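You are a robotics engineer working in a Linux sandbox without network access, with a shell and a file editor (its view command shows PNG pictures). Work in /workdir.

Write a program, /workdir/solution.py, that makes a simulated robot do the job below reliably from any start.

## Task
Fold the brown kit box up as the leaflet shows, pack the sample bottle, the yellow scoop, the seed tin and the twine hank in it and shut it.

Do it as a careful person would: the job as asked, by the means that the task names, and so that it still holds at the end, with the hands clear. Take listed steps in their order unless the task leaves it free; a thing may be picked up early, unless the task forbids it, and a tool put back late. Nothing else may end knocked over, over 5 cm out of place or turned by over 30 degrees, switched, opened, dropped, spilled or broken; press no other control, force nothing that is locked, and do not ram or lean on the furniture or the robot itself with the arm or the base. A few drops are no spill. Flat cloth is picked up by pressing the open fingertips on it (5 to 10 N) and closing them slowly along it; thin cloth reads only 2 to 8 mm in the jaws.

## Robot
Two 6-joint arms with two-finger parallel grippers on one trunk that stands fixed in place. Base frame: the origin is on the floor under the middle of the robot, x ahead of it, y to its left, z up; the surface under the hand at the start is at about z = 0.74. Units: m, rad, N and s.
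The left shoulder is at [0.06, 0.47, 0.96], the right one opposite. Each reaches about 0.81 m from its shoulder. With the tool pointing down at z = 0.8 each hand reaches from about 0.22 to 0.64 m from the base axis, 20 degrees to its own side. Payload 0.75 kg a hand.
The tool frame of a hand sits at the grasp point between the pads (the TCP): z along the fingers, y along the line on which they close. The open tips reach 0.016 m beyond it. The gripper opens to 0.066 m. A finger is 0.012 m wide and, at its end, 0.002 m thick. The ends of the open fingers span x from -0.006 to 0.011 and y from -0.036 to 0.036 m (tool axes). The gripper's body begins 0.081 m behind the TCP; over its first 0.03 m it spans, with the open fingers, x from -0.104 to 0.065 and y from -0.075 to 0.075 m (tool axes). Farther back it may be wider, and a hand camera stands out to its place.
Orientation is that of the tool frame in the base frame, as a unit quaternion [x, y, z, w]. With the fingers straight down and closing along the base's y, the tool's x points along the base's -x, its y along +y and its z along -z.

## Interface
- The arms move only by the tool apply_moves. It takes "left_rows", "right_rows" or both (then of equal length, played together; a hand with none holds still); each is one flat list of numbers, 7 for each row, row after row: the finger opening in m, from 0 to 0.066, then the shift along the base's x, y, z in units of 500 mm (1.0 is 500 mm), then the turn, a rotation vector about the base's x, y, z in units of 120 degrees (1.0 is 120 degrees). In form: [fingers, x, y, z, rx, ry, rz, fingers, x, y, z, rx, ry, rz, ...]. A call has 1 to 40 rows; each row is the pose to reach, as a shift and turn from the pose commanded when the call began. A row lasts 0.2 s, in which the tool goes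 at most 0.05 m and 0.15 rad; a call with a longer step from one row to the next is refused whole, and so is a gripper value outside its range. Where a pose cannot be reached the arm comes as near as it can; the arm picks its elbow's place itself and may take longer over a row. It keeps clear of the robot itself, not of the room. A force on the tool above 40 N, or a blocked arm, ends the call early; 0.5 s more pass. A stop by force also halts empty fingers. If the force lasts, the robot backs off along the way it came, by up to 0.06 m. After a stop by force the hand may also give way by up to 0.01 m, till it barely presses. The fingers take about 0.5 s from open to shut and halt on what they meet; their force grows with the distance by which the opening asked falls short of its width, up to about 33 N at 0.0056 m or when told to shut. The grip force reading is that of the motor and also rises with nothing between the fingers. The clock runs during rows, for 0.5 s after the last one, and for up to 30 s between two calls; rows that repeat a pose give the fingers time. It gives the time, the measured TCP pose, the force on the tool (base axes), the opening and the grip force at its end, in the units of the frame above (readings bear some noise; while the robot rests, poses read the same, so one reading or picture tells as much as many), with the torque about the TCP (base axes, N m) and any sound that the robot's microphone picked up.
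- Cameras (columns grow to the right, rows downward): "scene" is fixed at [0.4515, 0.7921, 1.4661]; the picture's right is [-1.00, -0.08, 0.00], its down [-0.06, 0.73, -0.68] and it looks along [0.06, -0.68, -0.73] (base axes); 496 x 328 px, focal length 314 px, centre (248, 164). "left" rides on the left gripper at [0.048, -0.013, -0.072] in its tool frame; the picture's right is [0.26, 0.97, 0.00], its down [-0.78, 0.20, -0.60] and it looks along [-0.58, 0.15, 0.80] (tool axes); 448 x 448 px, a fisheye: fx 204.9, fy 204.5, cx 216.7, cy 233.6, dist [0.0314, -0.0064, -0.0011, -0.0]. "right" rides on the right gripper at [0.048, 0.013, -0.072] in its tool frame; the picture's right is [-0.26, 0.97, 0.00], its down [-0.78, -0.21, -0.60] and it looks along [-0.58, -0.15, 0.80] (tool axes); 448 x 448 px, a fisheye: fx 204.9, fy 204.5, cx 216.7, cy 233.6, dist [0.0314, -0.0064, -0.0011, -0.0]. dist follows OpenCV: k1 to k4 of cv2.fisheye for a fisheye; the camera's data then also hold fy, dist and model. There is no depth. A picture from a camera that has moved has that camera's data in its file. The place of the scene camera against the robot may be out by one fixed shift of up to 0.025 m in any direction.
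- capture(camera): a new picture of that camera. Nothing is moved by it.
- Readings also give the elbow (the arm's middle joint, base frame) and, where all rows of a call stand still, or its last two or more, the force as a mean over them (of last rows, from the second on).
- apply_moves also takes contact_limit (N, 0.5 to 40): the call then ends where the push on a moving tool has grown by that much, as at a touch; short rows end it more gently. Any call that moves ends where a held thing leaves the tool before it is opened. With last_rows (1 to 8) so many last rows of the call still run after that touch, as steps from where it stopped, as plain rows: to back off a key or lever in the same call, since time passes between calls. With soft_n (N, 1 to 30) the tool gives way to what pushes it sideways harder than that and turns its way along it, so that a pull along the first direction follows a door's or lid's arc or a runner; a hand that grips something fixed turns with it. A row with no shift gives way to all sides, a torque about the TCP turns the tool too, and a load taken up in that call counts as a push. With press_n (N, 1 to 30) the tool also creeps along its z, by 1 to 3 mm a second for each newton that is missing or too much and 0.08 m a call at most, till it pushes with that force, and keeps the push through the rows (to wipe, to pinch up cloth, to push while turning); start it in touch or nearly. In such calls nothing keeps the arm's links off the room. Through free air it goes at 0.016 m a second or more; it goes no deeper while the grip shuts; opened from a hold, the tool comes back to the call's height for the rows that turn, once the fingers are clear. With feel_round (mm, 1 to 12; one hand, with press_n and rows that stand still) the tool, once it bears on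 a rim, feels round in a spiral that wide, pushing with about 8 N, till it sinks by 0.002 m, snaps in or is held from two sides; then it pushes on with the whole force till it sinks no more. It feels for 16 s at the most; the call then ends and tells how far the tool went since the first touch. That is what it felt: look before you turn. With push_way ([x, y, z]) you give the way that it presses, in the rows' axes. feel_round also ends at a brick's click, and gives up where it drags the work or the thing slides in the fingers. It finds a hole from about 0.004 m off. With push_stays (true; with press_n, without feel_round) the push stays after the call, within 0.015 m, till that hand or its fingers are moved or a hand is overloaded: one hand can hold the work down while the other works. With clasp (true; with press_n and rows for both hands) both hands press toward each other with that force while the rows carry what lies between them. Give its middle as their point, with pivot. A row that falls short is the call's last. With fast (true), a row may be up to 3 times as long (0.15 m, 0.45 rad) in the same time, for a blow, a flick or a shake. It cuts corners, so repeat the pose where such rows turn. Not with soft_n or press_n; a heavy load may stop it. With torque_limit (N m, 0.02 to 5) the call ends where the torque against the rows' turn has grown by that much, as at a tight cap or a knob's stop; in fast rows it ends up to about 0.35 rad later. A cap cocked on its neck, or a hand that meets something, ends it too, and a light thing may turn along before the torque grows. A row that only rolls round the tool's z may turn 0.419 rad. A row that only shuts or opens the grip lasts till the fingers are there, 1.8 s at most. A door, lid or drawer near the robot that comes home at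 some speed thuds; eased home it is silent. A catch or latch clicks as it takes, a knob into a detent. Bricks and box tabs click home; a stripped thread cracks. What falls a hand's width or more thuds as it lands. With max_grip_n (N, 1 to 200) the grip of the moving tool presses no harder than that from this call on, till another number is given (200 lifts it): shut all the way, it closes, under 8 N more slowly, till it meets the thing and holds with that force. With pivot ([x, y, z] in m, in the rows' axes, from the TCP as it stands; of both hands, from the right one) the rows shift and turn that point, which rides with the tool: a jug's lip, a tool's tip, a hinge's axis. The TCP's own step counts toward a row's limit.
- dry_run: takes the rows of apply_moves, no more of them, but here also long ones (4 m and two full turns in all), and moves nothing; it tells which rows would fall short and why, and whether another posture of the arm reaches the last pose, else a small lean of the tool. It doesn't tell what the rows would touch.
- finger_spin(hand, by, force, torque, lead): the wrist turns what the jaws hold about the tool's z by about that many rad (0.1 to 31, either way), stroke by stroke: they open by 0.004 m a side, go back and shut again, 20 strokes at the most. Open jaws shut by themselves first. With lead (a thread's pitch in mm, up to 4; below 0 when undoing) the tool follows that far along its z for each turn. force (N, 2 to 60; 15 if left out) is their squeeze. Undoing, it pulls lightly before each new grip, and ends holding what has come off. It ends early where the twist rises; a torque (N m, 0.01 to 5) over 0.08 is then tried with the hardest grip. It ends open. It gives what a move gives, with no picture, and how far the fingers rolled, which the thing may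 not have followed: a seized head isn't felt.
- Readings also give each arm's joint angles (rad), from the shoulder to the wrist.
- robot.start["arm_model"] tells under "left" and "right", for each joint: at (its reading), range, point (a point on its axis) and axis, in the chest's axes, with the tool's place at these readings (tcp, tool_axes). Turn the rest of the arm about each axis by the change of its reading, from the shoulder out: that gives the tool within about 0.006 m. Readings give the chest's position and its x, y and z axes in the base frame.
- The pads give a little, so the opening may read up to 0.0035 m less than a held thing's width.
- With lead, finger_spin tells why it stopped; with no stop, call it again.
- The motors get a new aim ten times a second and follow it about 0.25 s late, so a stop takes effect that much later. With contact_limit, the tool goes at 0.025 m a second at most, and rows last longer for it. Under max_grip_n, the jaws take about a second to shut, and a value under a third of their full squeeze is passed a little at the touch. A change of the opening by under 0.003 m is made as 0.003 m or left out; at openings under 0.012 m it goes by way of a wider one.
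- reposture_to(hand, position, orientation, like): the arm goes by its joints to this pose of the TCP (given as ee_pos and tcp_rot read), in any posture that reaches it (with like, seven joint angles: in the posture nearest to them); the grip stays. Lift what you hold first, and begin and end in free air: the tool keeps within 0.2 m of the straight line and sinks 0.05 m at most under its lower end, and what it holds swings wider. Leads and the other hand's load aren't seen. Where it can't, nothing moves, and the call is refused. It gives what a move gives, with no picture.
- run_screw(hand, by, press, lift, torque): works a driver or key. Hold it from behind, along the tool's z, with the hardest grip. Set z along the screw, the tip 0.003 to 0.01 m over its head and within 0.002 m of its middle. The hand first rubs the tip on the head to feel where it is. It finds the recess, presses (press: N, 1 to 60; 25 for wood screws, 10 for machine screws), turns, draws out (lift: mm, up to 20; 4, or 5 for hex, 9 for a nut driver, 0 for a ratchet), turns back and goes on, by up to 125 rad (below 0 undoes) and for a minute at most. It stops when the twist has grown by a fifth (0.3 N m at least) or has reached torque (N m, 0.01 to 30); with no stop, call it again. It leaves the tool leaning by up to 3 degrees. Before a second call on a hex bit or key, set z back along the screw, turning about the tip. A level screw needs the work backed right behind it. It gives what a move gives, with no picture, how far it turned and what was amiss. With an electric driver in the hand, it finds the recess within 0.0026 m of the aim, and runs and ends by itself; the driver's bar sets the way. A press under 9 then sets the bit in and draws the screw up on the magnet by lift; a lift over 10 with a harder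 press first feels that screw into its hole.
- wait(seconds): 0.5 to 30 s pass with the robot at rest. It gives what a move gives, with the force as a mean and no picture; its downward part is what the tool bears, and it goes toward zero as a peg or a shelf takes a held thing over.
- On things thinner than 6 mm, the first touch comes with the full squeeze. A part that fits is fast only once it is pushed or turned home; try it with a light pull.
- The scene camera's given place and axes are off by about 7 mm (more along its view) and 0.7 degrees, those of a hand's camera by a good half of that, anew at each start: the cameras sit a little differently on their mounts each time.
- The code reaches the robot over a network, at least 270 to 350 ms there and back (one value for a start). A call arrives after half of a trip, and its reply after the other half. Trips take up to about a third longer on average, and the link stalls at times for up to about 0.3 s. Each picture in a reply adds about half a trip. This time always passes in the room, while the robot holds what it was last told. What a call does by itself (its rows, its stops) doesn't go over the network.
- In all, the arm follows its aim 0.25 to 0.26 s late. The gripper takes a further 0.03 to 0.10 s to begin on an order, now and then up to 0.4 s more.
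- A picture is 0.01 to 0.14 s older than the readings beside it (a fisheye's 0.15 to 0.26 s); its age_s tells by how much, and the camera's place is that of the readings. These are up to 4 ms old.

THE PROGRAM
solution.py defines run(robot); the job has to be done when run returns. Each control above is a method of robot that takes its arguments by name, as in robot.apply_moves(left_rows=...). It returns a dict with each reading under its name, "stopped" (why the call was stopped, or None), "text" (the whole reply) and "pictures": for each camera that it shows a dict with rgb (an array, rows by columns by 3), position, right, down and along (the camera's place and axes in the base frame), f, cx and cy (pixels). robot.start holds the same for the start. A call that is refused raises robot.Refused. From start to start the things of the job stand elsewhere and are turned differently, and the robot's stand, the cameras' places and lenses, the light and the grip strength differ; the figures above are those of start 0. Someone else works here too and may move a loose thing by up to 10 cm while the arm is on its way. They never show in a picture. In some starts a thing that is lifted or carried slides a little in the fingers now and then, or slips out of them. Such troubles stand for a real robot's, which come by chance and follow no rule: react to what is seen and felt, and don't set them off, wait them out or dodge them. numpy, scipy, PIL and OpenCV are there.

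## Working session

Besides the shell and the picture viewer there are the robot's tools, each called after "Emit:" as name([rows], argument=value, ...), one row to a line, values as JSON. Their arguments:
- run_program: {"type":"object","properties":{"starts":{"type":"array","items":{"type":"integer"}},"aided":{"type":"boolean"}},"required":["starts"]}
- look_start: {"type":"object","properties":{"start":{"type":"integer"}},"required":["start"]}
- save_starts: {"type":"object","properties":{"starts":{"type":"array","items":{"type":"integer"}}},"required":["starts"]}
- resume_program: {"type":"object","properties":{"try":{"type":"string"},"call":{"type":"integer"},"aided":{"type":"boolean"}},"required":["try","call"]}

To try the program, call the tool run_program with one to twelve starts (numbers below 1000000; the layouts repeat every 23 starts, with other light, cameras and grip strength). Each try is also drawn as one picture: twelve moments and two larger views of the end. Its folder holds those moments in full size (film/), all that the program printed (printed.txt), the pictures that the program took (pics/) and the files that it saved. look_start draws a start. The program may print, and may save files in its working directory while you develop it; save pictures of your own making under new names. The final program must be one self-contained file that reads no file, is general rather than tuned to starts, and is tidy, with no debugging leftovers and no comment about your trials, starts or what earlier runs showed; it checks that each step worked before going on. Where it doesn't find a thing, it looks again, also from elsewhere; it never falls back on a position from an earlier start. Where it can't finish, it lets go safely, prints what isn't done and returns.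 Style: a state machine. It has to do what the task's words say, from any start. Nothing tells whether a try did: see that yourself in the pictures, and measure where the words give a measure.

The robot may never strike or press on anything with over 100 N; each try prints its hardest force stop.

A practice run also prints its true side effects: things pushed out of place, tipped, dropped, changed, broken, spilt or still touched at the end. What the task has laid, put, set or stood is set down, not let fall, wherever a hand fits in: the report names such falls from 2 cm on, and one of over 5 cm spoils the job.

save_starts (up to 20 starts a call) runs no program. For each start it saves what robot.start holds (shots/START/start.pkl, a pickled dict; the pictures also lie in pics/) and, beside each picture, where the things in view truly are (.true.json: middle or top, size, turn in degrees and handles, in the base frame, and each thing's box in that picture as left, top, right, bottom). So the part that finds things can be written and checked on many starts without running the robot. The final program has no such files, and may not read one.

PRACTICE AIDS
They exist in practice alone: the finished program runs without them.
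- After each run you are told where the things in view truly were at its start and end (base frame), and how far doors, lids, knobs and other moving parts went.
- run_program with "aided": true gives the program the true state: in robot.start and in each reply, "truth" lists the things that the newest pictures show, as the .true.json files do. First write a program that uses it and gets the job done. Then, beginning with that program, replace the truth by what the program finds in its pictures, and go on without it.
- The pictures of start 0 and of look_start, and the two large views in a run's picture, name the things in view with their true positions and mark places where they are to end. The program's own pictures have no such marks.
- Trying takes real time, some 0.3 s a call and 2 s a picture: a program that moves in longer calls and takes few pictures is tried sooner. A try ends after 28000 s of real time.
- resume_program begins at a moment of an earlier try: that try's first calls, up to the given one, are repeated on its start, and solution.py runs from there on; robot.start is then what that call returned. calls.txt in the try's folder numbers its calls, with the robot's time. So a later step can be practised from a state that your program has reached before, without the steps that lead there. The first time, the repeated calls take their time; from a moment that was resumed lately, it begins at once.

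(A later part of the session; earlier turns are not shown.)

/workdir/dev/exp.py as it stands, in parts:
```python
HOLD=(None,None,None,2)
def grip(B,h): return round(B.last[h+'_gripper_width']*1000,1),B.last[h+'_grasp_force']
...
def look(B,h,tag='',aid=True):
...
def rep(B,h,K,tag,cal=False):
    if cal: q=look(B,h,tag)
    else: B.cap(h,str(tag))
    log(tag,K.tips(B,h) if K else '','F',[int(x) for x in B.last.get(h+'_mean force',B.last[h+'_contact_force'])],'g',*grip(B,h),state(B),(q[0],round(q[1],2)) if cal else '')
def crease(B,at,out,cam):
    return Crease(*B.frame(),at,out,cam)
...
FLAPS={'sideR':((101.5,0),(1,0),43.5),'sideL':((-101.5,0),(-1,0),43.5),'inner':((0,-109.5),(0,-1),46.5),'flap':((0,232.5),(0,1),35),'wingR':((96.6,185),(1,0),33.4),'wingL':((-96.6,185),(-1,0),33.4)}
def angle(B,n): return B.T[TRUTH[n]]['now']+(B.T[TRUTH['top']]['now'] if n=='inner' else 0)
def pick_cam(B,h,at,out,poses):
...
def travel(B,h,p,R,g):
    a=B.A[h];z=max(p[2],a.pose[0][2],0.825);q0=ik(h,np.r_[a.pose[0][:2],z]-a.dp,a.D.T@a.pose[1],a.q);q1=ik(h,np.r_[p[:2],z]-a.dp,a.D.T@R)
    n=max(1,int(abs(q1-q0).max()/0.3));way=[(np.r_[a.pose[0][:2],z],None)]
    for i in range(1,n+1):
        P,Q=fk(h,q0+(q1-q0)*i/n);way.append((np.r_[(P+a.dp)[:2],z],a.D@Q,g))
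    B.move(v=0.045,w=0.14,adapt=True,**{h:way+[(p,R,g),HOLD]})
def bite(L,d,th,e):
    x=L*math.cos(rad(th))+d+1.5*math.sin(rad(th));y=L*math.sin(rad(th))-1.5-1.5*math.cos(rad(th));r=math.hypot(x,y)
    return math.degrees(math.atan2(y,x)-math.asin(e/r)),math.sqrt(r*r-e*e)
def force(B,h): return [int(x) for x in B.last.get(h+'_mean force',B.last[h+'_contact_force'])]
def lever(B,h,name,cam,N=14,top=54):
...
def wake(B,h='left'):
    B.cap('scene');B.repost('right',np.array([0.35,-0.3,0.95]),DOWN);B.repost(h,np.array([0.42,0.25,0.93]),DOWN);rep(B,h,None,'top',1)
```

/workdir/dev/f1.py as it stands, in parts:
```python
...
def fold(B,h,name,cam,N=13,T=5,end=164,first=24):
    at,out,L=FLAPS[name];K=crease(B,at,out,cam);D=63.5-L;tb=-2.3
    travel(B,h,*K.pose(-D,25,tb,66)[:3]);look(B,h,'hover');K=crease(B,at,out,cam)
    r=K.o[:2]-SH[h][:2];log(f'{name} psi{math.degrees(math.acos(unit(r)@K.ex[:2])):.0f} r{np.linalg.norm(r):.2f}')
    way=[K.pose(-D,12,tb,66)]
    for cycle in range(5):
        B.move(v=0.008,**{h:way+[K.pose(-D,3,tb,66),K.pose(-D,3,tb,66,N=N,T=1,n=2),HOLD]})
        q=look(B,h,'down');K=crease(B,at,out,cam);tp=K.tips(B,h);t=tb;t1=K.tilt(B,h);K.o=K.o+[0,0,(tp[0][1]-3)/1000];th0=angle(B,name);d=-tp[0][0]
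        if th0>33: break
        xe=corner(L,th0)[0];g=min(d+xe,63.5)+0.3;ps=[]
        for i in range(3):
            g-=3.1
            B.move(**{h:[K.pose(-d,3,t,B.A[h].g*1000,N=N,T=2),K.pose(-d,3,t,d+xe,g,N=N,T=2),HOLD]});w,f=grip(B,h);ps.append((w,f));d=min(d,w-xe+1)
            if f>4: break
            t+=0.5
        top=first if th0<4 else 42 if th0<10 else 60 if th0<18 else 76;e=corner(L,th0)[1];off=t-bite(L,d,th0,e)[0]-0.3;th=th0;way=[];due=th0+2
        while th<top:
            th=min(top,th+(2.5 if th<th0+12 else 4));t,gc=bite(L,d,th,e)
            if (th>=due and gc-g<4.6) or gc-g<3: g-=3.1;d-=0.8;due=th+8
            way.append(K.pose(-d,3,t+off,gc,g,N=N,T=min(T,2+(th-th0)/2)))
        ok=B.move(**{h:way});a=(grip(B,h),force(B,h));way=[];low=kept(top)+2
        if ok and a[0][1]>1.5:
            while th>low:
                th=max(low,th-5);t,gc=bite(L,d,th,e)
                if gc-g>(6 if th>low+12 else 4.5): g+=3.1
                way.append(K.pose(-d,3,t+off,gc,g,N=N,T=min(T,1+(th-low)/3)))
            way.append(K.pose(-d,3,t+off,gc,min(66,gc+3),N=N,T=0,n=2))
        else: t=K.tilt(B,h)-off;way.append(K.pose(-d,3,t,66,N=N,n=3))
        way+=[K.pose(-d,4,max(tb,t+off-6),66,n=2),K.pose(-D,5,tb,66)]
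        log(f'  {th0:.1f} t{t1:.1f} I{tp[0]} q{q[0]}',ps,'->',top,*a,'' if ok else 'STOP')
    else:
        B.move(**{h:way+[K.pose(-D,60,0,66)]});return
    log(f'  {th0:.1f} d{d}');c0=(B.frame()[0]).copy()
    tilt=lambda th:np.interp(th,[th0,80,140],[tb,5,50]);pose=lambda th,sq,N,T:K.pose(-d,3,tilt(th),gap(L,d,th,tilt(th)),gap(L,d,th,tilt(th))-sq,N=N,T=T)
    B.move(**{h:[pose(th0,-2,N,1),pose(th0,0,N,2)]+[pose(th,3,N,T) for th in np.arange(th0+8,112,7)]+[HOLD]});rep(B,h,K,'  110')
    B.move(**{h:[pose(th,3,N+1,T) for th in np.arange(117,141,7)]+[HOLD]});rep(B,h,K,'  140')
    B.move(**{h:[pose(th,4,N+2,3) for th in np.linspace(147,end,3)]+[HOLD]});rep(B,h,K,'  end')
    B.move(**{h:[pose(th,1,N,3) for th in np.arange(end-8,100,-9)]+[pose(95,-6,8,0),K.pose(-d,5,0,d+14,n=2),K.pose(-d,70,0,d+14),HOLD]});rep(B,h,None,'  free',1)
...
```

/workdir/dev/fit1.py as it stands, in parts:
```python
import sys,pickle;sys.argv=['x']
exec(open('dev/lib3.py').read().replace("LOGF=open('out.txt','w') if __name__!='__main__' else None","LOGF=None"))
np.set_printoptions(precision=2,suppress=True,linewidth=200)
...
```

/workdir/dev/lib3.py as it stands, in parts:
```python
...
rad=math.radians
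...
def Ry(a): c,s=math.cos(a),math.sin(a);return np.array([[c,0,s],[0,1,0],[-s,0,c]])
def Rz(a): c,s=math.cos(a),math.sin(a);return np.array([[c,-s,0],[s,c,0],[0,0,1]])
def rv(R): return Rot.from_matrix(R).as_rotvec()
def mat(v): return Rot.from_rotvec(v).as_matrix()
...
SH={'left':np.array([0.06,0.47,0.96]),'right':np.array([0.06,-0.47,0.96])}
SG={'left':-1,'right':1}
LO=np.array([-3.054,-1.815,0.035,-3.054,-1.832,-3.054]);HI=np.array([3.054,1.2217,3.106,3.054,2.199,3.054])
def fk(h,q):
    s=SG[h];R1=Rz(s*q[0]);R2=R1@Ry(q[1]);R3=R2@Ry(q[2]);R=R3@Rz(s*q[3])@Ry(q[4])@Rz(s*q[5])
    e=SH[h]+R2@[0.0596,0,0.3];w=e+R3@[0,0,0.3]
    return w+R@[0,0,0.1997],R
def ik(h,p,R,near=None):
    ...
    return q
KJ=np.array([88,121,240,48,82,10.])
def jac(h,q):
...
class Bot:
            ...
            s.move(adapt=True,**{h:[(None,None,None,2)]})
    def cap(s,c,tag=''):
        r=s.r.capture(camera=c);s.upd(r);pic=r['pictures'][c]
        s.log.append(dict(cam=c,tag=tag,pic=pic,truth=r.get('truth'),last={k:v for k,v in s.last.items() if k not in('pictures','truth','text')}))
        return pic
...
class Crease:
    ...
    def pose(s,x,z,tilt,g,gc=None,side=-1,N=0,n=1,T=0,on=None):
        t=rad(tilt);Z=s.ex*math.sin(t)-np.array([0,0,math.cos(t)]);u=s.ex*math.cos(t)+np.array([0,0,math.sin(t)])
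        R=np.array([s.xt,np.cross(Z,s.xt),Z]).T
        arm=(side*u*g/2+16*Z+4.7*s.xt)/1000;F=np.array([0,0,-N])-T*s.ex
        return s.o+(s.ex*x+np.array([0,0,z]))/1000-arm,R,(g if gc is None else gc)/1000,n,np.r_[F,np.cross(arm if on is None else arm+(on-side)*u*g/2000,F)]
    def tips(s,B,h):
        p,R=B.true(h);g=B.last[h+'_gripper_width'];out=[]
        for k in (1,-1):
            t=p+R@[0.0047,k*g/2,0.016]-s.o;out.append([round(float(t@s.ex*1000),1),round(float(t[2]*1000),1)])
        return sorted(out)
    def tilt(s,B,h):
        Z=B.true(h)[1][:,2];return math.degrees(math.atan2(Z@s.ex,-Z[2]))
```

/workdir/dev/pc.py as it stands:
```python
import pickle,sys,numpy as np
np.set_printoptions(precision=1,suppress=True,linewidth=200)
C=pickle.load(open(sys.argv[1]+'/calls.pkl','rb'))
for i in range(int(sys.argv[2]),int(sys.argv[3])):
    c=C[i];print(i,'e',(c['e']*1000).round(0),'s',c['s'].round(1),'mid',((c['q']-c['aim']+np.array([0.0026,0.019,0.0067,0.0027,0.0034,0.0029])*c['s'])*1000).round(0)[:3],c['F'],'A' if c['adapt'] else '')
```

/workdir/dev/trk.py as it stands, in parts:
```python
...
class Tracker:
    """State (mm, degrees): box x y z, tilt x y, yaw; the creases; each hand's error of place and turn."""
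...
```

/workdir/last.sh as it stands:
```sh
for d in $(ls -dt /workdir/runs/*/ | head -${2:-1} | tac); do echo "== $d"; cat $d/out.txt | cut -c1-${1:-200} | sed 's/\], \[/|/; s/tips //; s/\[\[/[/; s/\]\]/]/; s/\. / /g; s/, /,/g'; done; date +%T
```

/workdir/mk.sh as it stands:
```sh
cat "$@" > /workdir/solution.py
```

```bash
cd /workdir; python - <<'E'
s=open('dev/lib3.py').read()
a=s.index('KJ=np.array');b=s.index('    def cap(s,c')
new='''KJ=np.array([105,127,225,45,88,10.]);DEAD=np.array([2.8,18.6,7,2.7,3.7,3])/1000;FRIC=np.array([.25,2.32,1.6,.09,.32,.03])
def jac(h,q):
    s=SG[h];R2=Rz(s*q[0])@Ry(q[1]);R3=R2@Ry(q[2]);R4=R3@Rz(s*q[3]);Z=(R4@Ry(q[4]))[:,2]
    e=R2@[0.0596,0,0.3];w=e+R3[:,2]*0.3;p=w+Z*0.1997;ax=np.array([[0,0,s],R2[:,1],R2[:,1],s*R3[:,2],R4[:,1],s*Z])
    return np.r_[np.cross(ax,[p,p,p-e,p-w,p-w,p-w]).T,ax.T]
def sag(h,q):
    a,b=math.sin(q[1]),math.sin(q[1]+q[2]);return -1.4*jac(h,q)[2]/KJ+[0,0.017*a+0.0133*b,0.004*b,0,0,0]
def bias(q):
    a,b=math.sin(q[1]),math.sin(q[1]+q[2]);return np.array([0,-.66*a-.55*b,-.29*b,0,0,0])
LOGF=open('out.txt','w') if __name__!='__main__' else None
def log(*a):
    print(*a,file=LOGF,flush=True)
class Stop(Exception): pass
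class Arm:
    def __init__(s,h):
        s.h=h;s.mid=np.zeros(6);s.w=np.zeros(6);s.s=np.zeros(6);s.still=np.zeros(6);s.lost=True
        s.dp=np.zeros(3);s.D=np.eye(3);s.g=0.066
class Bot:
    def __init__(s,robot,state=None):
        s.r=robot;s.last=robot.start;s.log=[];s.calls=[];s.T={};s.A={h:Arm(h) for h in SH}
        for h,a in s.A.items(): s.resync(h);a.g=s.last[h+'_gripper_width']
        s.upd(robot.start);s.trk=Tracker();s.seen={}
    def upd(s,r):
        for t in r.get('truth',[]) or []: s.T[t['name'].replace('brown kit box ','')]=t
    def qm(s,h):
        q=np.array(s.last[h+'_joint angles'])[[0,1,3,4,5,6]]
        return ik(h,s.last[h+'_ee_pos'],fk(h,q)[1],q)
    def meas(s,h):
        return np.array(s.last[h+'_ee_pos']),fk(h,np.array(s.last[h+'_joint angles'])[[0,1,3,4,5,6]])[1]
    def true(s,h):
        a=s.A[h];p,R=s.meas(h);return p+a.dp,a.D@R
    def read(s,h): return np.array(s.last.get(h+'_mean force',s.last[h+'_contact_force']))
    def felt(s,h,sign=None):
        q=s.qm(h);return s.read(h)+(np.linalg.inv(jac(h,q).T)@(FRIC*(s.A[h].s if sign is None else sign)+bias(q)))[:3]
    def resync(s,h):
        a=s.A[h];q=s.qm(h);F=s.read(h);M=np.array(s.last[h+'_moment'])-np.cross(0.1997*fk(h,q)[1][:,2],F)
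        a.cmd=fk(h,q-sag(h,q)-(jac(h,q).T@np.r_[F,M]+bias(q))/KJ);a.q=q;a.pose=s.true(h);a.s=np.zeros(6);a.w=np.zeros(6);a.lost=True
    def repost(s,h,p,R):
        a=s.A[h];q=ik(h,p-a.dp,a.D.T@R);c=fk(h,q-sag(h,q))
        s.last=s.r.reposture_to(hand=h,position=[float(x) for x in c[0]],orientation=[float(x) for x in Rot.from_matrix(c[1]).as_quat()],like=[float(x) for x in np.insert(q,2,0)])
        a.cmd=c;a.q=q;a.pose=(np.array(p,float),R);a.s=np.zeros(6);a.mid[:]=0;a.lost=False
    def expand(s,h,wps,v,w):
        a=s.A[h];p,R=a.pose;g=a.g;out=[];W=a.w
        for wp in wps:
            p1=p if wp[0] is None else np.asarray(wp[0],float);R1=R if wp[1] is None else wp[1];g1=g if len(wp)<3 or wp[2] is None else wp[2]
            d=rv(R1@R.T);n=max(1,math.ceil(np.linalg.norm(p1-p)/v-1e-6),math.ceil(np.linalg.norm(d)/w-1e-6),wp[3] if len(wp)>3 else 1)
            W1=wp[4] if len(wp)>4 else W if wp[0] is None else np.zeros(6)
            for i in range(1,n+1): out.append((p+(p1-p)*i/n,mat(d*i/n)@R,g+(g1-g)*i/n,W+(W1-W)*i/n))
            p,R,g,W=p1,R1,g1,W1
        return out
    def move(s,v=0.024,w=0.11,opts={},adapt=False,go_on=True,**hs):
        seq={h:s.expand(h,x,v,w) for h,x in hs.items()};n=max(len(x) for x in seq.values());aims={};plan={}
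        for h,x in seq.items():
            x+=[x[-1]]*(n-len(x));a=s.A[h];q=a.q;plan[h]=[]
            for p,R,g,W in x:
                q=ik(h,p-a.dp,a.D.T@R,q)
                if q is None or (q>HI).any() or (q<LO).any() or abs(q[4])<0.2: raise RuntimeError(f'unreachable {h} {p} {q}')
                plan[h].append(q)
        for h,x in seq.items():
            a=s.A[h];aims[h]=[]
            for q,(p,R,g,W) in zip(plan[h],x):
                dq=q-a.q;a.still=np.where(abs(dq)<0.0005,a.still+1,0);a.s=np.clip(a.s+dq/0.002,-1,1)
                if np.linalg.norm(W[:3])>1: a.s=np.where(a.still>1,a.s*0.3,a.s)
                a.q=q;aims[h].append(fk(h,q-a.mid-sag(h,q)+DEAD*a.s+jac(h,q).T@W/KJ)+(g,))
            a.pose=x[-1][:2];a.g=x[-1][2];a.w=x[-1][3]
        i=0;rows={h:[] for h in seq};prev={h:s.A[h].cmd for h in seq}
        for k in range(n):
            m=max(max(np.linalg.norm(aims[h][k][0]-prev[h][0])/0.048,np.linalg.norm(rv(aims[h][k][1]@prev[h][1].T))/0.145) for h in seq);m=max(1,math.ceil(m))
            for h in seq:
                p,R,g=aims[h][k];p0,R0=prev[h][:2];d=rv(R@R0.T)
                rows[h]+=[(p0+(p-p0)*j/m,mat(d*j/m)@R0,g) for j in range(1,m+1)];prev[h]=aims[h][k]
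        n=len(next(iter(rows.values())))
        while i<n:
            k=min(n,i+40)
            for h,x in rows.items():
                for j in range(i,k):
                    if np.linalg.norm(rv(x[j][1]@s.A[h].cmd[1].T))>2.6: k=j;break
            arg={}
            for h,x in rows.items():
                p0,R0=s.A[h].cmd;r=[]
                for p,R,g in x[i:k]: r+=[min(0.066,max(0.,float(g)))]+list(map(float,(p-p0)/0.5))+list(map(float,rv(R@R0.T)/rad(120)))
                arg[h+'_rows']=r
            s.last=s.r.apply_moves(**arg,**opts)
            for h,x in rows.items(): s.A[h].cmd=x[k-1][:2]
            for l in s.last['text'].split('\\n'):
                if not l.startswith(('clock','left_','right_','chest','left joints','right joints','stops so')): log('  !',l[11:95] if l.startswith('stopped') else l[:150],k-i)
            if s.last['stopped']:
                keep={h:(s.A[h].pose,s.A[h].q,s.A[h].w) for h in seq}
                for h in seq: s.resync(h)
                if not('held thing' in s.last['text'] and go_on): return False
                for h in seq: s.A[h].pose,s.A[h].q,s.A[h].w=keep[h]
                j=int(re.search(r'stopped in row (\\d+)',s.last['text']).group(1));i=min(i+j,n-1)
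                while max(max(np.linalg.norm(rows[h][i][0]-s.A[h].cmd[0])/0.048,np.linalg.norm(rv(rows[h][i][1]@s.A[h].cmd[1].T))/0.145) for h in seq)>1:
                    for h in seq: (p,R,g),(p0,R0)=rows[h][i],s.A[h].cmd;rows[h].insert(i,((p+p0)/2,mat(rv(R@R0.T)/2)@R0,g))
                    n+=1
                continue
            i=k
        for h in seq:
            a=s.A[h];e=s.qm(h)-a.q
            s.calls.append(dict(h=h,q=a.q.copy(),e=e,s=a.s.copy(),aim=a.q-a.mid+DEAD*a.s,adapt=adapt,F=s.last.get(h+'_mean force')))
            if adapt: a.mid=0.5*a.mid+0.5*(a.mid+e)*(1 if a.lost else 0.7)
        return True
'''
open('dev/lib4.py','w').write(s[:a]+new+s[b:])
s=open('dev/exp.py').read()
s=s.replace("    a=B.A[h];z=max(p[2],a.pose[0][2],0.825);","    a=B.A[h];z=max(p[2],a.pose[0][2],0.825)\n    if a.lost: B.move(**{h:[(np.r_[a.pose[0][:2],z],None)]});B.repost(h,np.r_[p[:2],z],R)\n    ")
s=s.replace("def force(B,h): return [int(x) for x in B.last.get(h+'_mean force',B.last[h+'_contact_force'])]","def force(B,h,K=None):\n    F=B.felt(h)\n    if K: F=[F@K.ex,F@K.xt,F[2]]\n    return f'{np.linalg.norm(B.read(h)):.0f}:'+','.join(f'{x:.0f}' for x in F)")
s=s.replace("'F',[int(x) for x in B.last.get(h+'_mean force',B.last[h+'_contact_force'])]","force(B,h,K)")
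open('dev/exp.py','w').write(s)
s=open('dev/f1.py').read()
s=s.replace("K.pose(-D,3,tb,66,N=N,T=1,n=2),HOLD]})","K.pose(-D,3,tb,66,N=N,T=0,n=2),(None,None,None,4)]});f0=force(B,h,K)")
s=s.replace("force(B,h));","force(B,h,K));").replace("q{q[0]}',ps","{f0}',ps")
s=s.replace("way+=[K.pose(-d,4,max(tb,t+off-6),66,n=2),K.pose(-D,5,tb,66)]","way+=[K.pose(-d,6,max(tb,t+off-6),66,n=2),K.pose(-D,9,tb,66,n=2)]")
s=s.replace("        if th0>33: break\n","        if th0>33: break\n        if th0>4: N,T=(N0-2,4) if th0<10 else (N0-4,3)\n").replace("tb=-2.3\n","tb=-2.3;N0=N\n")
s=s.replace("if (th>=due and gc-g<4.6) or gc-g<3:","if (th0<4 and th>=due and gc-g<4.6) or gc-g<(3 if th0<10 else 2):")
s=s.replace("    log(f'  {th0:.1f} d{d}');","    N,T=N0,5;log(f'  {th0:.1f} d{d}');")
open('dev/f1.py','w').write(s)
s=open('dev/pc.py').read().replace("0.0026,0.019,0.0067,0.0027,0.0034,0.0029","0.0028,0.0186,0.007,0.0027,0.0037,0.003");open('dev/pc.py','w').write(s)
E
bash mk.sh dev/lib4.py dev/trk.py dev/exp.py dev/f1.py; cd /tmp; python - <<'E'
import sys;sys.path.insert(0,'/workdir')
import solution as S,numpy as np
q=np.array([.5,.3,1.5,.4,1.2,.3]);h='left';p,R=S.fk(h,q);J=np.zeros((6,6))
for i in range(6):
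    e=np.zeros(6);e[i]=1e-6;p1,R1=S.fk(h,q+e);J[:3,i]=(p1-p)/1e-6;J[3:,i]=S.rv(R1@R.T)/1e-6
print(abs(J-S.jac(h,q)).max(),S.sag(h,q))
E
```

```text
2.0587982993598708e-07 [ 0.      0.0231  0.0059 -0.0022  0.0004  0.    ]
```

Emit:
run_program(starts=[1,6], aided=true)

```text
start 1: the program ran to its end; ended at 181 s after 83 calls; force stops 0; side effects: none; picture: runs/032_start1/film.png
truly, at the start (base frame, m): brown kit box middle [0.434, 0.327, 0.741], turned 26.0 degrees; sample bottle middle [0.506, -0.09, 0.759], turned -125.0 degrees; brown kit box inside top [0.433, 0.329, 0.743], turned 26.0 degrees; yellow scoop middle [0.445, -0.178, 0.759], turned -125.0 degrees; seed tin middle [0.441, -0.035, 0.759], turned -125.0 degrees; twine hank middle [0.378, -0.125, 0.759], turned -125.0 degrees; brown kit box left front ear middle [0.364, 0.192, 0.741], turned to -0.0 degrees (shut 90.0, open 0.0); brown kit box left side middle [0.324, 0.273, 0.741], turned to 0.0 degrees (shut 90.0, open 0.0); brown kit box front wall middle [0.473, 0.248, 0.741], turned to -0.0 degrees (shut 90.0, open 0.0); brown kit box wall top middle [0.484, 0.226, 0.741], turned to -0.0 degrees (shut 90.0, open 0.0); brown kit box inner wall middle [0.495, 0.204, 0.741], turned to -0.0 degrees (shut 90.0, open 0.0); goods board middle [0.442, -0.103, 0.748], turned -125.0 degrees; brown kit box left back ear middle [0.285, 0.352, 0.741], turned to 0.0 degrees (shut 90.0, open 0.0); brown kit box back wall middle [0.395, 0.406, 0.741], turned to -0.0 degrees (shut 90.0, open 0.0); brown kit box right front ear middle [0.584, 0.3, 0.741], turned to -0.0 degrees (shut 90.0, open 0.0); brown kit box right side middle [0.545, 0.381, 0.741], turned to 0.0 degrees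 (shut 90.0, open 0.0)
truly, at the end (base frame, m): brown kit box middle [0.446, 0.314, 0.742], turned 31.0 degrees; sample bottle middle [0.506, -0.09, 0.759], turned -125.0 degrees; yellow scoop middle [0.445, -0.178, 0.759], turned -125.0 degrees; seed tin middle [0.441, -0.035, 0.759], turned -125.0 degrees; twine hank middle [0.378, -0.125, 0.759], turned -125.0 degrees; brown kit box lid flap middle [0.319, 0.527, 0.749], turned to 25.9 degrees (shut 90.0, open 0.0); brown kit box lid middle [0.358, 0.461, 0.742], turned to 0.0 degrees (shut 90.0, open 0.0); brown kit box right lid wing middle [0.454, 0.521, 0.742], turned to 0.1 degrees (shut 90.0, open 0.0); brown kit box left lid wing middle [0.26, 0.406, 0.742], turned to 0.1 degrees (shut 90.0, open 0.0); brown kit box back wall middle [0.401, 0.39, 0.742], turned to -0.0 degrees (shut 90.0, open 0.0); brown kit box right back ear middle [0.495, 0.444, 0.762], turned to -9.6 degrees (shut 90.0, open 0.0); brown kit box left back ear middle [0.295, 0.326, 0.742], turned to 0.1 degrees (shut 90.0, open 0.0); brown kit box right side middle [0.536, 0.367, 0.763], turned to 80.2 degrees (shut 90.0, open 0.0); brown kit box left side middle [0.34, 0.251, 0.742], turned to 0.0 degrees (shut 90.0, open 0.0); goods board middle [0.442, -0.103, 0.748], turned -125.0 degrees; red tray middle [0.614, -0.34, 0.752], turned -90.0 degrees
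truly, parts that move: brown kit box left front ear turns from 90 (shut) to 0 (open) degrees: -0 at the start, -0 to 0.1 on the way, 0 at the end; brown kit box left side turns from 90 (shut) to 0 (open) degrees: 0 at the start, 0 to 1.4 on the way, 0 at the end; brown kit box front wall turns from 90 (shut) to 0 (open) degrees: -0 at the start, -0 to 0.3 on the way, 0.2 at the end; brown kit box wall top turns from 90 (shut) to 0 (open) degrees: -0 at the start, -0 to -0 on the way, -0 at the end; brown kit box inner wall turns from 90 (shut) to 0 (open) degrees: -0 at the start, -0 to -0 on the way, -0 at the end; brown kit box left back ear turns from 90 (shut) to 0 (open) degrees: 0 at the start, 0 to 0.1 on the way, 0.1 at the end; brown kit box back wall turns from 90 (shut) to 0 (open) degrees: -0 at the start, -0.1 to -0 on the way, -0 at the end; brown kit box right front ear turns from 90 (shut) to 0 (open) degrees: -0 at the start, -24.9 to -0 on the way, -9.8 at the end

start 6: the program ran to its end; ended at 196 s after 86 calls; force stops 1, the hardest at 40 N; side effects: none; picture: runs/032_start6/film.png
truly, at the start (base frame, m): brown kit box middle [0.433, 0.147, 0.741], turned 20.0 degrees; sample bottle middle [0.425, -0.279, 0.759], turned 86.0 degrees; brown kit box inside top [0.432, 0.148, 0.743], turned 20.0 degrees; yellow scoop middle [0.432, -0.173, 0.759], turned 86.0 degrees; seed tin middle [0.51, -0.293, 0.759], turned 86.0 degrees; twine hank middle [0.517, -0.183, 0.759], turned 86.0 degrees; goods board middle [0.473, -0.235, 0.748], turned 86.0 degrees; brown kit box left side middle [0.317, 0.105, 0.741], turned to 0.0 degrees (shut 90.0, open 0.0); brown kit box left front ear middle [0.347, 0.02, 0.741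], turned to -0.0 degrees (shut 90.0, open 0.0); brown kit box front wall middle [0.462, 0.063, 0.741], turned to -0.0 degrees (shut 90.0, open 0.0); brown kit box left back ear middle [0.288, 0.188, 0.741], turned to 0.0 degrees (shut 90.0, open 0.0); brown kit box wall top middle [0.471, 0.04, 0.741], turned to -0.0 degrees (shut 90.0, open 0.0); brown kit box inner wall middle [0.479, 0.017, 0.741], turned to -0.0 degrees (shut 90.0, open 0.0); brown kit box back wall middle [0.403, 0.23, 0.741], turned to -0.0 degrees (shut 90.0, open 0.0); brown kit box left lid wing middle [0.268, 0.273, 0.741], turned to 0.0 degrees (shut 90.0, open 0.0); brown kit box lid middle [0.375, 0.308, 0.741], turned to -0.0 degrees (shut 90.0, open 0.0)
truly, at the end (base frame, m): brown kit box middle [0.435, 0.13, 0.742], turned 21.0 degrees; sample bottle middle [0.425, -0.279, 0.759], turned 86.0 degrees; brown kit box inside top [0.434, 0.131, 0.743], turned 21.0 degrees; yellow scoop middle [0.432, -0.173, 0.759], turned 86.0 degrees; seed tin middle [0.51, -0.293, 0.759], turned 86.0 degrees; twine hank middle [0.517, -0.183, 0.759], turned 86.0 degrees; brown kit box lid flap middle [0.353, 0.347, 0.759], turned to 90.6 degrees (shut 90.0, open 0.0); brown kit box lid middle [0.374, 0.29, 0.741], turned to 0.0 degrees (shut 90.0, open 0.0); brown kit box right lid wing middle [0.477, 0.331, 0.75], turned to 33.4 degrees (shut 90.0, open 0.0); brown kit box left lid wing middle [0.268, 0.253, 0.742], turned to 0.2 degrees (shut 90.0, open 0.0); brown kit box back wall middle [0.404, 0.212, 0.742], turned to -0.0 degrees (shut 90.0, open 0.0); brown kit box left back ear middle [0.292, 0.17, 0.753], turned to 0.0 degrees (shut 90.0, open 0.0); brown kit box right back ear middle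 [0.519, 0.255, 0.742], turned to 0.4 degrees (shut 90.0, open 0.0); goods board middle [0.473, -0.235, 0.748], turned 86.0 degrees; brown kit box left side middle [0.323, 0.088, 0.753], turned to 32.7 degrees (shut 90.0, open 0.0); brown kit box right side middle [0.55, 0.173, 0.742], turned to 0.1 degrees (shut 90.0, open 0.0)
truly, parts that move: brown kit box left side turns from 90 (shut) to 0 (open) degrees: 0 at the start, 0 to 69.4 on the way, 32.7 at the end; brown kit box left front ear turns from 90 (shut) to 0 (open) degrees: -0 at the start, -0 to -0 on the way, -0 at the end; brown kit box front wall turns from 90 (shut) to 0 (open) degrees: -0 at the start, -0 to 0.3 on the way, 0.2 at the end; brown kit box left back ear turns from 90 (shut) to 0 (open) degrees: 0 at the start, 0 to 0 on the way, 0 at the end; brown kit box wall top turns from 90 (shut) to 0 (open) degrees: -0 at the start, -0 to -0 on the way, -0 at the end; brown kit box inner wall turns from 90 (shut) to 0 (open) degrees: -0 at the start, -0 to -0 on the way, -0 at the end; brown kit box back wall turns from 90 (shut) to 0 (open) degrees: -0 at the start, -0.1 to 0.1 on the way, -0 at the end; brown kit box left lid wing turns from 90 (shut) to 0 (open) degrees: 0 at the start, 0 to 0.2 on the way, 0.2 at the end
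```

```bash
cd /workdir; bash last.sh 170 2
```

```text
== /workdir/runs/032_start1/
mount left [0.4 0.7 4.4] 1.37 0.28
top  6:1,-2,7 g 66.0 0.0 box 434,327,0 26 t0  (237,0.89)
sideR psi38 r0.48
  0.0 t-2.3 I[-19.3,2.0] 20:-7,7,20 [(62.0,5.6)] -> 24 (55.4,5.7) 25:5,0,23 
  5.0 t-2.3 I[-13.5,2.2] 24:-12,10,21 [(56.1,4.7)] -> 42 (50.2,5.1) 19:2,1,20 
  15.7 t-2.2 I[-13.9,2.4] 14:2,-2,16 [(53.8,1.9),(53.5,7.9)] -> 60 (44.6,1.7) 18:3,-3,16 
  28.4 t-2.2 I[-13.6,2.5] 12:1,-1,14 [(48.8,0.0),(48.2,7.0)] -> 76 (36.0,0.1) 21:2,-2,16 
  38.0 d18.1
  110 [-20.1,4.5|-3.3,12.9] 21:3,-0,24 g 18.8 0.1 box 414,323,0 28 t0 siR=108.6 
  140 [-21.5,5.1|-14.5,13.0] 26:5,-5,25 g 10.6 4.7 box 413,323,0 28 t0 siR=138.4 feR=-8.1 beR=-8.0 
  end [-21.5,4.9|-16.0,11.5] 26:-1,-1,26 g 8.6 18.2 box 413,323,0 28 t0 siR=145.4 feR=-24.9 beR=-24.9 
  free  8:-0,-0,0 g 32.7 0.0 box 410,325,1 28 t0 siR=81.1 feR=-9.8 beR=-9.7 (72,0.84)
sideL psi115 r0.32
  0.1 t-2.4 I[-19.9,1.5] 20:0,2,22 [(62.4,3.9),(62.0,14.2)] -> 24 (52.8,0.1) 30:4,2,21 
  0.1 t-2.2 I[-14.6,1.7] 20:-1,-0,22 [(56.8,3.4),(56.4,11.4)] -> 24 (46.5,0.1) 31:7,4,21 
  0.1 t-2.1 I[-13.9,1.4] 20:1,2,22 [(56.1,3.8),(56.1,11.4)] -> 24 (46.9,0.0) 31:3,5,21 
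  0.1 t-2.2 I[-20.2,1.2] 22:-1,-2,24 [(62.7,4.9)] -> 24 (52.5,0.0) 32:5,5,22 
  0.1 t-2.1 I[-15.6,0.9] 22:0,-2,24 [(58.1,6.0)] -> 24 (47.9,0.0) 31:7,4,21 
flap psi104 r0.27
  0.0 t-1.9 I[-27.6,0.2] 11:1,1,13 [(63.4,9.0)] -> 24 (52.5,0.0) 27:-0,3,18 
  0.6 t-2.3 I[-23.6,0.1] 17:1,4,18 [(59.1,9.1)] -> 24 (48.5,0.0) 28:5,1,18 
  1.3 t-2.3 I[-25.6,0.2] 17:-1,-0,18 [(61.1,8.9)] -> 24 (54.5,7.0) 31:6,3,20 
  7.8 t-2.1 I[-22.6,0.1] 23:4,5,23 [(57.4,7.4)] -> 42 (48.8,0.0) 29:6,1,19 
  15.4 t-2.2 I[-23.6,0.4] 16:1,-2,18 [(56.4,4.2)] -> 60 (44.9,0.1) 24:4,-0,15 
== /workdir/runs/032_start6/
mount left [ 2.2 -1.2 -0.4] 1.33 0.24
top  16:12,-8,1 g 65.9 0.0 box 433,147,0 20 t0  (218,0.9)
sideL psi108 r0.45
  0.0 t-2.4 I[-18.9,3.0] 24:3,11,23 [(61.5,4.0),(61.3,10.9)] -> 24 (50.4,0.0) 28:5,-3,22 
  2.8 t-2.2 I[-14.2,3.1] 21:1,-0,23 [(56.7,4.1)] -> 24 (50.2,3.3) 28:7,-4,21 
  4.5 t-2.3 I[-13.8,3.0] 22:4,12,20 [(56.1,2.7),(55.6,9.3)] -> 42 (52.3,7.9) 29:6,-3,20 
  17.0 t-2.3 I[-12.5,3.1] 17:2,6,18 [(52.5,2.1),(52.3,8.9)] -> 60 (44.5,5.1) 24:3,-6,15 
  21.1 t-2.2 I[-13.1,3.0] 13:1,3,14 [(51.2,0.0),(50.8,6.1)] -> 76 (39.5,2.7) 26:2,-5,17 
wingR psi33 r0.44
  0.0 t-2.2 I[-27.8,3.4] 19:-3,2,21 [(60.9,6.2)] -> 24 (55.4,8.8) 21:2,4,22 
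  3.4 t-2.0 I[-21.1,2.9] 21:8,-4,20 [(54.2,4.4)] -> 24 (48.7,8.0) 22:4,3,21 
  4.3 t-2.3 I[-20.0,2.9] 17:1,-1,19 [(51.4,0.4),(51.2,8.8)] -> 42 (47.9,6.9) 19:4,5,19 
  15.3 t-2.0 I[-23.2,2.7] 14:3,-1,15 [(54.4,4.0),(53.3,9.2)] -> 60 (41.6,2.2) 14:1,6,17 
  22.6 t-2.0 I[-16.2,2.5] 10:2,-0,11 [(45.1,0.5),(44.9,6.4)] -> 76 (32.3,0.0) 25:1,6,19 
flap psi132 r0.30
  0.1 t-2.3 I[-27.3,1.1] 14:-6,-3,13 [(62.8,6.3)] -> 24 (60.9,19.2) 31:7,-0,22 
  7.8 t-2.3 I[-27.8,1.2] 22:-4,-5,23 [(62.6,6.3)] -> 42 (55.4,5.0) 32:8,1,22 
  15.0 t-2.3 I[-24.2,1.3] 15:-3,1,16 [(57.5,4.7)] -> 60 (46.2,0.0) 29:6,1,19 
  26.1 t-2.3 I[-22.6,1.5] 17:3,3,18 [(52.1,0.4),(51.9,5.6)] -> 76 (35.9,0.0) 25:4,0,16 
  36.8 d23.1
  110 [-21.3,5.2|-1.1,14.9] 23:8,1,21 g 22.5 0.1 box 433,138,1 21 t0 fla=111.7 wiR=33.4 siL=32.7 
  140 [-22.3,6.8|-15.4,14.5] 27:9,1,24 g 10.3 0.1 box 433,138,1 21 t0 fla=152.4 
  ! row 5 (left hand): the force on the tool passed its limit at 40 N (the readings are  5
  end [-22.6,7.2|-18.6,12.0] 6:-5,-1,5 g 6.3 18.7 box 432,138,1 21 t0 fla=162.0 
  free  9:-1,0,1 g 35.7 0.0 box 435,130,1 21 t0 fla=90.6 (63,0.94)
03:46:15
```

```bash
cd /workdir; python dev/pc.py runs/032_start6 0 12;python dev/pc.py runs/032_start1 22 30
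```

```text
0 e [-0. -6.  9. -1. -7. -3.] s [ 1.  1.  1. -1. -1.  1.] mid [0. 0. 0.] None A
1 e [ 1. -5.  7. -2. -3.  1.] s [-0.  0.  0. -0. -0.  0.] mid [-0. -2.  3.] None 
2 e [-1.  0. -1.  1.  8. -1.] s [-0.3 -0.1 -0.3 -0.   0.3 -0.3] mid [-0. -2.  3.] None 
3 e [ 0.  1. -2. -3.  9.  2.] s [ 0.1  0.1 -0.   0.1  0.1  0.1] mid [-0. -2.  3.] None 
4 e [ -4.   1.  -4.  -2.  -0. -10.] s [-1.  1. -1.  1.  1. -1.] mid [-0. -2.  3.] None 
5 e [ 3.  3. -7.  1.  8.  9.] s [ 0.  0.  0. -0. -0.  0.] mid [-0. -2.  3.] None 
6 e [ 4.  3. -5. -3.  3.  6.] s [-0.3  0.2 -0.3  0.   0.3 -0.3] mid [-0. -2.  3.] None 
7 e [ 3. -0. -5. -6. -2. -8.] s [-1.  1. -1.  1.  1. -1.] mid [-0. -2.  3.] None 
8 e [ 1. -0.  2. -1.  3.  2.] s [-0.  0. -0. -0. -0. -0.] mid [-0. -2.  3.] None 
9 e [ 3.  0. -1. -1. -1.  5.] s [-0.3  0.1 -0.3 -0.   0.2 -0.3] mid [-0. -2.  3.] None 
10 e [ 0.  0. -2.  6.  0. -3.] s [ 0.1  0.1 -0.   0.1  0.1  0.1] mid [-0. -2.  3.] None 
11 e [  6.  -1. -11.  -2.   5.  -8.] s [-1.  1. -1.  1.  1. -1.] mid [-0. -2.  3.] None 
22 e [ 1. -0. -1. -2.  6.  3.] s [-0.3  0.3 -0.3  0.1  0.1 -0.3] mid [-1.  0. -0.] None 
23 e [-2. -1. -1.  3.  5. -3.] s [0.3 0.1 0.  0.1 0.1 0.3] mid [-1.  0. -0.] None 
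24 e [ -9.   2.   4.  -2.  -3. -11.] s [-1.  1. -1.  1.  1. -1.] mid [-1.  0. -0.] None 
25 e [ 0. -0. -2.  3.  5. -0.] s [ 0.  0.  0. -0. -0.  0.] mid [-1.  0. -0.] None 
26 e [ 6. -2.  4.  1.  3.  4.] s [-0.3  0.3 -0.3  0.2  0.3 -0.3] mid [-1.  0. -0.] None 
27 e [ 4. -1.  1.  2.  6.  1.] s [ 0.2  0.1 -0.   0.1  0.2  0.3] mid [-1.  0. -0.] None 
28 e [-5.  3.  4. -5. -1. -3.] s [-1.  1. -1.  1.  1. -1.] mid [-1.  0. -0.] None 
29 e [-1. -0.  1.  3.  4. -2.] s [ 0.  0.  0. -0. -0.  0.] mid [-1.  0. -0.] None 
```

```bash
cd /workdir
cat > dev/f2.py <<'E'
def job(B):
    h='left';wake(B);name='sideL';at,out,L=FLAPS[name];cam=pick_cam(B,h,at,out,[(-20,30,0,66),(-20,3,15,60),(-20,3,30,60),(-25,3,50,20)])
    K=crease(B,at,out,cam);D=63.5-L;tb=-2.3;travel(B,h,*K.pose(-D,25,tb,66)[:3]);look(B,h,'hover');K=crease(B,at,out,cam)
    B.move(v=0.008,**{h:[K.pose(-D,3,tb,66),HOLD]})
    for N in (0,4,8,12,16,8,0):
        B.move(**{h:[K.pose(-D,3,tb,66,N=N,n=2),(None,None,None,4)]});log(N,K.tips(B,h),force(B,h,K),B.last['left_moment'],(B.calls[-1]['e']*1000).round(0))
    def bx(K0):
        c=np.array(B.T['brown kit box']['centre'])-K0.c;return round(c@K0.ex*1000),round(c@K0.xt*1000)
    for N,T,steps,top in ((13,5,2,13),(13,0,2,13),(8,3,2,13),(13,3,3,13),(13,3,2,26)):
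        B.move(v=0.008,**{h:[K.pose(-D,9,tb,66,n=2),HOLD]});look(B,h,'up');K=crease(B,at,out,cam)
        B.move(v=0.008,**{h:[K.pose(-D,3,tb,66),K.pose(-D,3,tb,66,N=N,T=0,n=2),(None,None,None,4)]})
        look(B,h,'down');K=crease(B,at,out,cam);K.c=np.array(B.T['brown kit box']['centre']);tp=K.tips(B,h);t=tb;K.o=K.o+[0,0,(tp[0][1]-3)/1000];d=-tp[0][0];g=min(d+L,63.5)+0.3
        log('N',N,'T',T,tp,force(B,h,K))
        for i in range(steps):
            g-=3.1;B.move(**{h:[K.pose(-d,3,t,d+L,g,N=N,T=T),HOLD]});w,f=grip(B,h);B.cap(h);log('  ',round(g,1),w,f,force(B,h,K),bx(K));t+=0.4
        off=t-bite(L,d,0,0)[0]-0.4
        for ths in ([[4,8,top]]+[[top]]*3 if top<15 else [[4,8,12],[15],[18],[21],[24],[27]]):
            B.move(**{h:[K.pose(-d,3,bite(L,d,th,0)[0]+off,bite(L,d,th,0)[1],g,N=N,T=T) for th in ths]});B.cap(h)
            log('    ',angle(B,name),*grip(B,h),force(B,h,K),bx(K),K.tips(B,h)[0],round(K.tilt(B,h),1))
        B.move(**{h:[K.pose(-d,3,0,d+L,g,N=N,n=3),K.pose(-d,3,tb,66,N=N,n=2)]})
E
bash mk.sh dev/lib4.py dev/trk.py dev/exp.py dev/f1.py dev/f2.py
```

```text
(no output)
```

Emit:
run_program(starts=[1], aided=true)

```text
start 1: the program ran to its end; ended at 120 s after 105 calls; force stops 0; side effects: kit is still touched; picture: runs/033_start1/film.png
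truly, at the start (base frame, m): brown kit box middle [0.434, 0.327, 0.741], turned 26.0 degrees; sample bottle middle [0.506, -0.09, 0.759], turned -125.0 degrees; brown kit box inside top [0.433, 0.329, 0.743], turned 26.0 degrees; yellow scoop middle [0.445, -0.178, 0.759], turned -125.0 degrees; seed tin middle [0.441, -0.035, 0.759], turned -125.0 degrees; twine hank middle [0.378, -0.125, 0.759], turned -125.0 degrees; brown kit box left front ear middle [0.364, 0.192, 0.741], turned to -0.0 degrees (shut 90.0, open 0.0); brown kit box left side middle [0.324, 0.273, 0.741], turned to 0.0 degrees (shut 90.0, open 0.0); brown kit box front wall middle [0.473, 0.248, 0.741], turned to -0.0 degrees (shut 90.0, open 0.0); brown kit box wall top middle [0.484, 0.226, 0.741], turned to -0.0 degrees (shut 90.0, open 0.0); brown kit box inner wall middle [0.495, 0.204, 0.741], turned to -0.0 degrees (shut 90.0, open 0.0); goods board middle [0.442, -0.103, 0.748], turned -125.0 degrees; brown kit box left back ear middle [0.285, 0.352, 0.741], turned to 0.0 degrees (shut 90.0, open 0.0); brown kit box back wall middle [0.395, 0.406, 0.741], turned to -0.0 degrees (shut 90.0, open 0.0); brown kit box right front ear middle [0.584, 0.3, 0.741], turned to -0.0 degrees (shut 90.0, open 0.0); brown kit box right side middle [0.545, 0.381, 0.741], turned to 0.0 degrees (shut 90.0, open 0.0)
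truly, at the end (base frame, m): brown kit box middle [0.441, 0.331, 0.741], turned 26.0 degrees; sample bottle middle [0.506, -0.09, 0.759], turned -125.0 degrees; brown kit box inside top [0.441, 0.332, 0.743], turned 26.0 degrees; yellow scoop middle [0.445, -0.178, 0.759], turned -125.0 degrees; seed tin middle [0.441, -0.035, 0.759], turned -125.0 degrees; twine hank middle [0.378, -0.125, 0.759], turned -125.0 degrees; brown kit box left side middle [0.331, 0.277, 0.745], turned to 8.9 degrees (shut 90.0, open 0.0); brown kit box left front ear middle [0.37, 0.196, 0.745], turned to 0.0 degrees (shut 90.0, open 0.0); brown kit box left back ear middle [0.293, 0.356, 0.745], turned to 0.0 degrees (shut 90.0, open 0.0); brown kit box front wall middle [0.48, 0.251, 0.742], turned to 0.0 degrees (shut 90.0, open 0.0); brown kit box back wall middle [0.403, 0.41, 0.742], turned to 0.0 degrees (shut 90.0, open 0.0); brown kit box wall top middle [0.491, 0.229, 0.742], turned to -0.0 degrees (shut 90.0, open 0.0); brown kit box inner wall middle [0.501, 0.207, 0.742], turned to -0.0 degrees (shut 90.0, open 0.0); brown kit box left lid wing middle [0.264, 0.438, 0.742], turned to 0.0 degrees (shut 90.0, open 0.0); brown kit box lid middle [0.367, 0.485, 0.742], turned to -0.0 degrees (shut 90.0, open 0.0); brown kit box right side middle [0.552, 0.384, 0.742], turned to 0.0 degrees (shut 90.0, open 0.0)
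truly, parts that move: brown kit box left front ear turns from 90 (shut) to 0 (open) degrees: -0 at the start, -0 to -0 on the way, 0 at the end; brown kit box left side turns from 90 (shut) to 0 (open) degrees: 0 at the start, 0 to 28.5 on the way, 8.9 at the end; brown kit box front wall turns from 90 (shut) to 0 (open) degrees: -0 at the start, -0 to 0.1 on the way, 0 at the end; brown kit box wall top turns from 90 (shut) to 0 (open) degrees: -0 at the start, -0 to -0 on the way, -0 at the end; brown kit box inner wall turns from 90 (shut) to 0 (open) degrees: -0 at the start, -0 to -0 on the way, -0 at the end; brown kit box left back ear turns from 90 (shut) to 0 (open) degrees: 0 at the start, 0 to 0 on the way, 0 at the end; brown kit box back wall turns from 90 (shut) to 0 (open) degrees: -0 at the start, -0 to -0 on the way, 0 at the end; brown kit box right front ear turns from 90 (shut) to 0 (open) degrees: -0 at the start, -0 to -0 on the way, -0 at the end
```

```bash
cd /workdir; bash last.sh 170 1
```

```text
== /workdir/runs/033_start1/
mount left [0.4 0.7 4.4] 1.37 0.28
top  6:1,-2,7 g 66.0 0.0 box 434,327,0 26 t0  (237,0.89)
0 [-18.8,2.1|47.2,-0.6] 7:3,3,0 [0.08,-0.02,0.07] [ 4  1  4 -4 -5 -0.]
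4 [-18.9,2.0|47.1,-0.5] 6:3,2,6 [-0.02,-0.65,-0.12] [ 1  1  3  1 -2 -7.]
8 [-18.7,2.0|46.9,-0.5] 10:-0,-2,11 [0.38,0.1,-0.02] [ 2  1  4  1 -4 -5.]
12 [-18.8,2.0|47.1,-0.5] 14:1,-1,15 [0.18,-0.2,-0.03] [ 2  1  3  1 -2 -5.]
16 [-18.8,1.9|47.1,-0.6] 21:0,-1,22 [0.43,-0.28,0.04] [  1   2   3   3  -2 -10.]
8 [-18.7,2.1|47.2,-0.4] 8:1,1,10 [0.27,0.22,-0.03] [ 1  1  4  4 -3 -8.]
0 [-18.8,2.2|47.1,-0.2] 4:3,3,1 [-0.14,-0.48,-0.05] [  0   1   3   4  -0 -11.]
N 13 T 5 [-18.5,2.1|47.5,-0.3] 18:3,2,19
   59.2 60.7 5.4 29:9,4,25 (1,0)
   56.1 58.7 8.8 18:7,3,18 (-1,0)
     13.5 58.1 6.9 33:7,5,23 (-1,0) [-18.3,2.7] 7.2
     13.5 58.1 7.3 32:7,4,22 (-1,0) [-18.4,2.6] 7.5
     13.5 58.1 6.5 24:7,3,22 (-1,0) [-18.6,2.6] 7.6
     13.4 58.1 6.6 21:2,-2,22 (-2,-1) [-18.6,2.8] 7.5
N 13 T 0 [-19.1,2.3|46.5,0.0] 19:1,1,20
   59.8 61.4 5.2 25:5,8,22 (1,0)
   56.7 61.1 14.5 21:-0,0,23 (1,0)
     14.1 60.4 11.7 30:0,3,23 (1,0) [-18.2,2.7] 7.1
     14.1 60.4 12.4 30:1,3,23 (1,0) [-18.1,2.7] 7.2
     14.2 60.4 13.1 22:1,6,20 (1,0) [-18.1,2.8] 7.3
     14.2 60.4 12.2 20:3,6,20 (1,0) [-18.1,2.8] 7.3
N 8 T 3 [-19.2,2.3|46.7,-0.1] 7:-1,-0,9
   59.9 61.1 4.0 21:8,8,15 (1,0)
   56.8 58.1 2.6 11:3,-0,12 (-3,0)
     0.0 56.4 0.1 23:3,2,14 (-3,0) [-19.0,2.8] 7.1
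     0.0 56.4 0.1 23:3,3,14 (-3,0) [-19.0,2.7] 7.2
     0.0 56.4 0.0 13:1,1,12 (-3,-1) [-19.0,2.7] 7.3
     0.0 56.4 0.1 16:4,5,15 (-3,-1) [-19.0,2.7] 7.4
N 13 T 3 [-17.8,2.3|47.2,0.0] 21:5,6,21
   58.5 60.1 5.6 30:7,4,27 (1,0)
   55.4 59.7 11.4 28:7,4,27 (1,0)
   52.3 58.4 17.7 24:6,3,24 (0,0)
     14.6 57.8 15.0 35:6,6,25 (0,0) [-15.9,2.8] 7.9
     14.6 57.8 15.2 35:7,6,25 (0,0) [-16.0,2.8] 8.2
     14.6 57.4 15.1 26:6,5,24 (0,0) [-15.9,2.8] 8.2
     14.6 57.4 15.0 25:7,6,24 (0,0) [-15.9,2.8] 8.2
N 13 T 3 [-19.6,2.4|46.3,-0.2] 17:1,-0,19
   60.3 62.0 6.3 25:7,5,22 (1,0)
   57.2 61.7 14.4 20:6,4,18 (1,0)
     12.8 61.1 12.4 32:5,4,23 (1,0) [-19.0,2.9] 6.1
     16.4 61.1 11.6 29:5,2,20 (0,-1) [-19.2,2.6] 8.6
     19.2 60.7 11.1 31:5,4,22 (0,-1) [-19.3,2.7] 10.5
     22.6 60.4 10.0 30:4,3,22 (0,-1) [-19.1,2.7] 12.7
     25.8 60.1 8.8 32:5,5,22 (0,-1) [-19.6,2.6] 15.0
     28.5 59.7 8.4 34:7,6,23 (0,-1) [-19.6,2.4] 16.8
03:56:20
```

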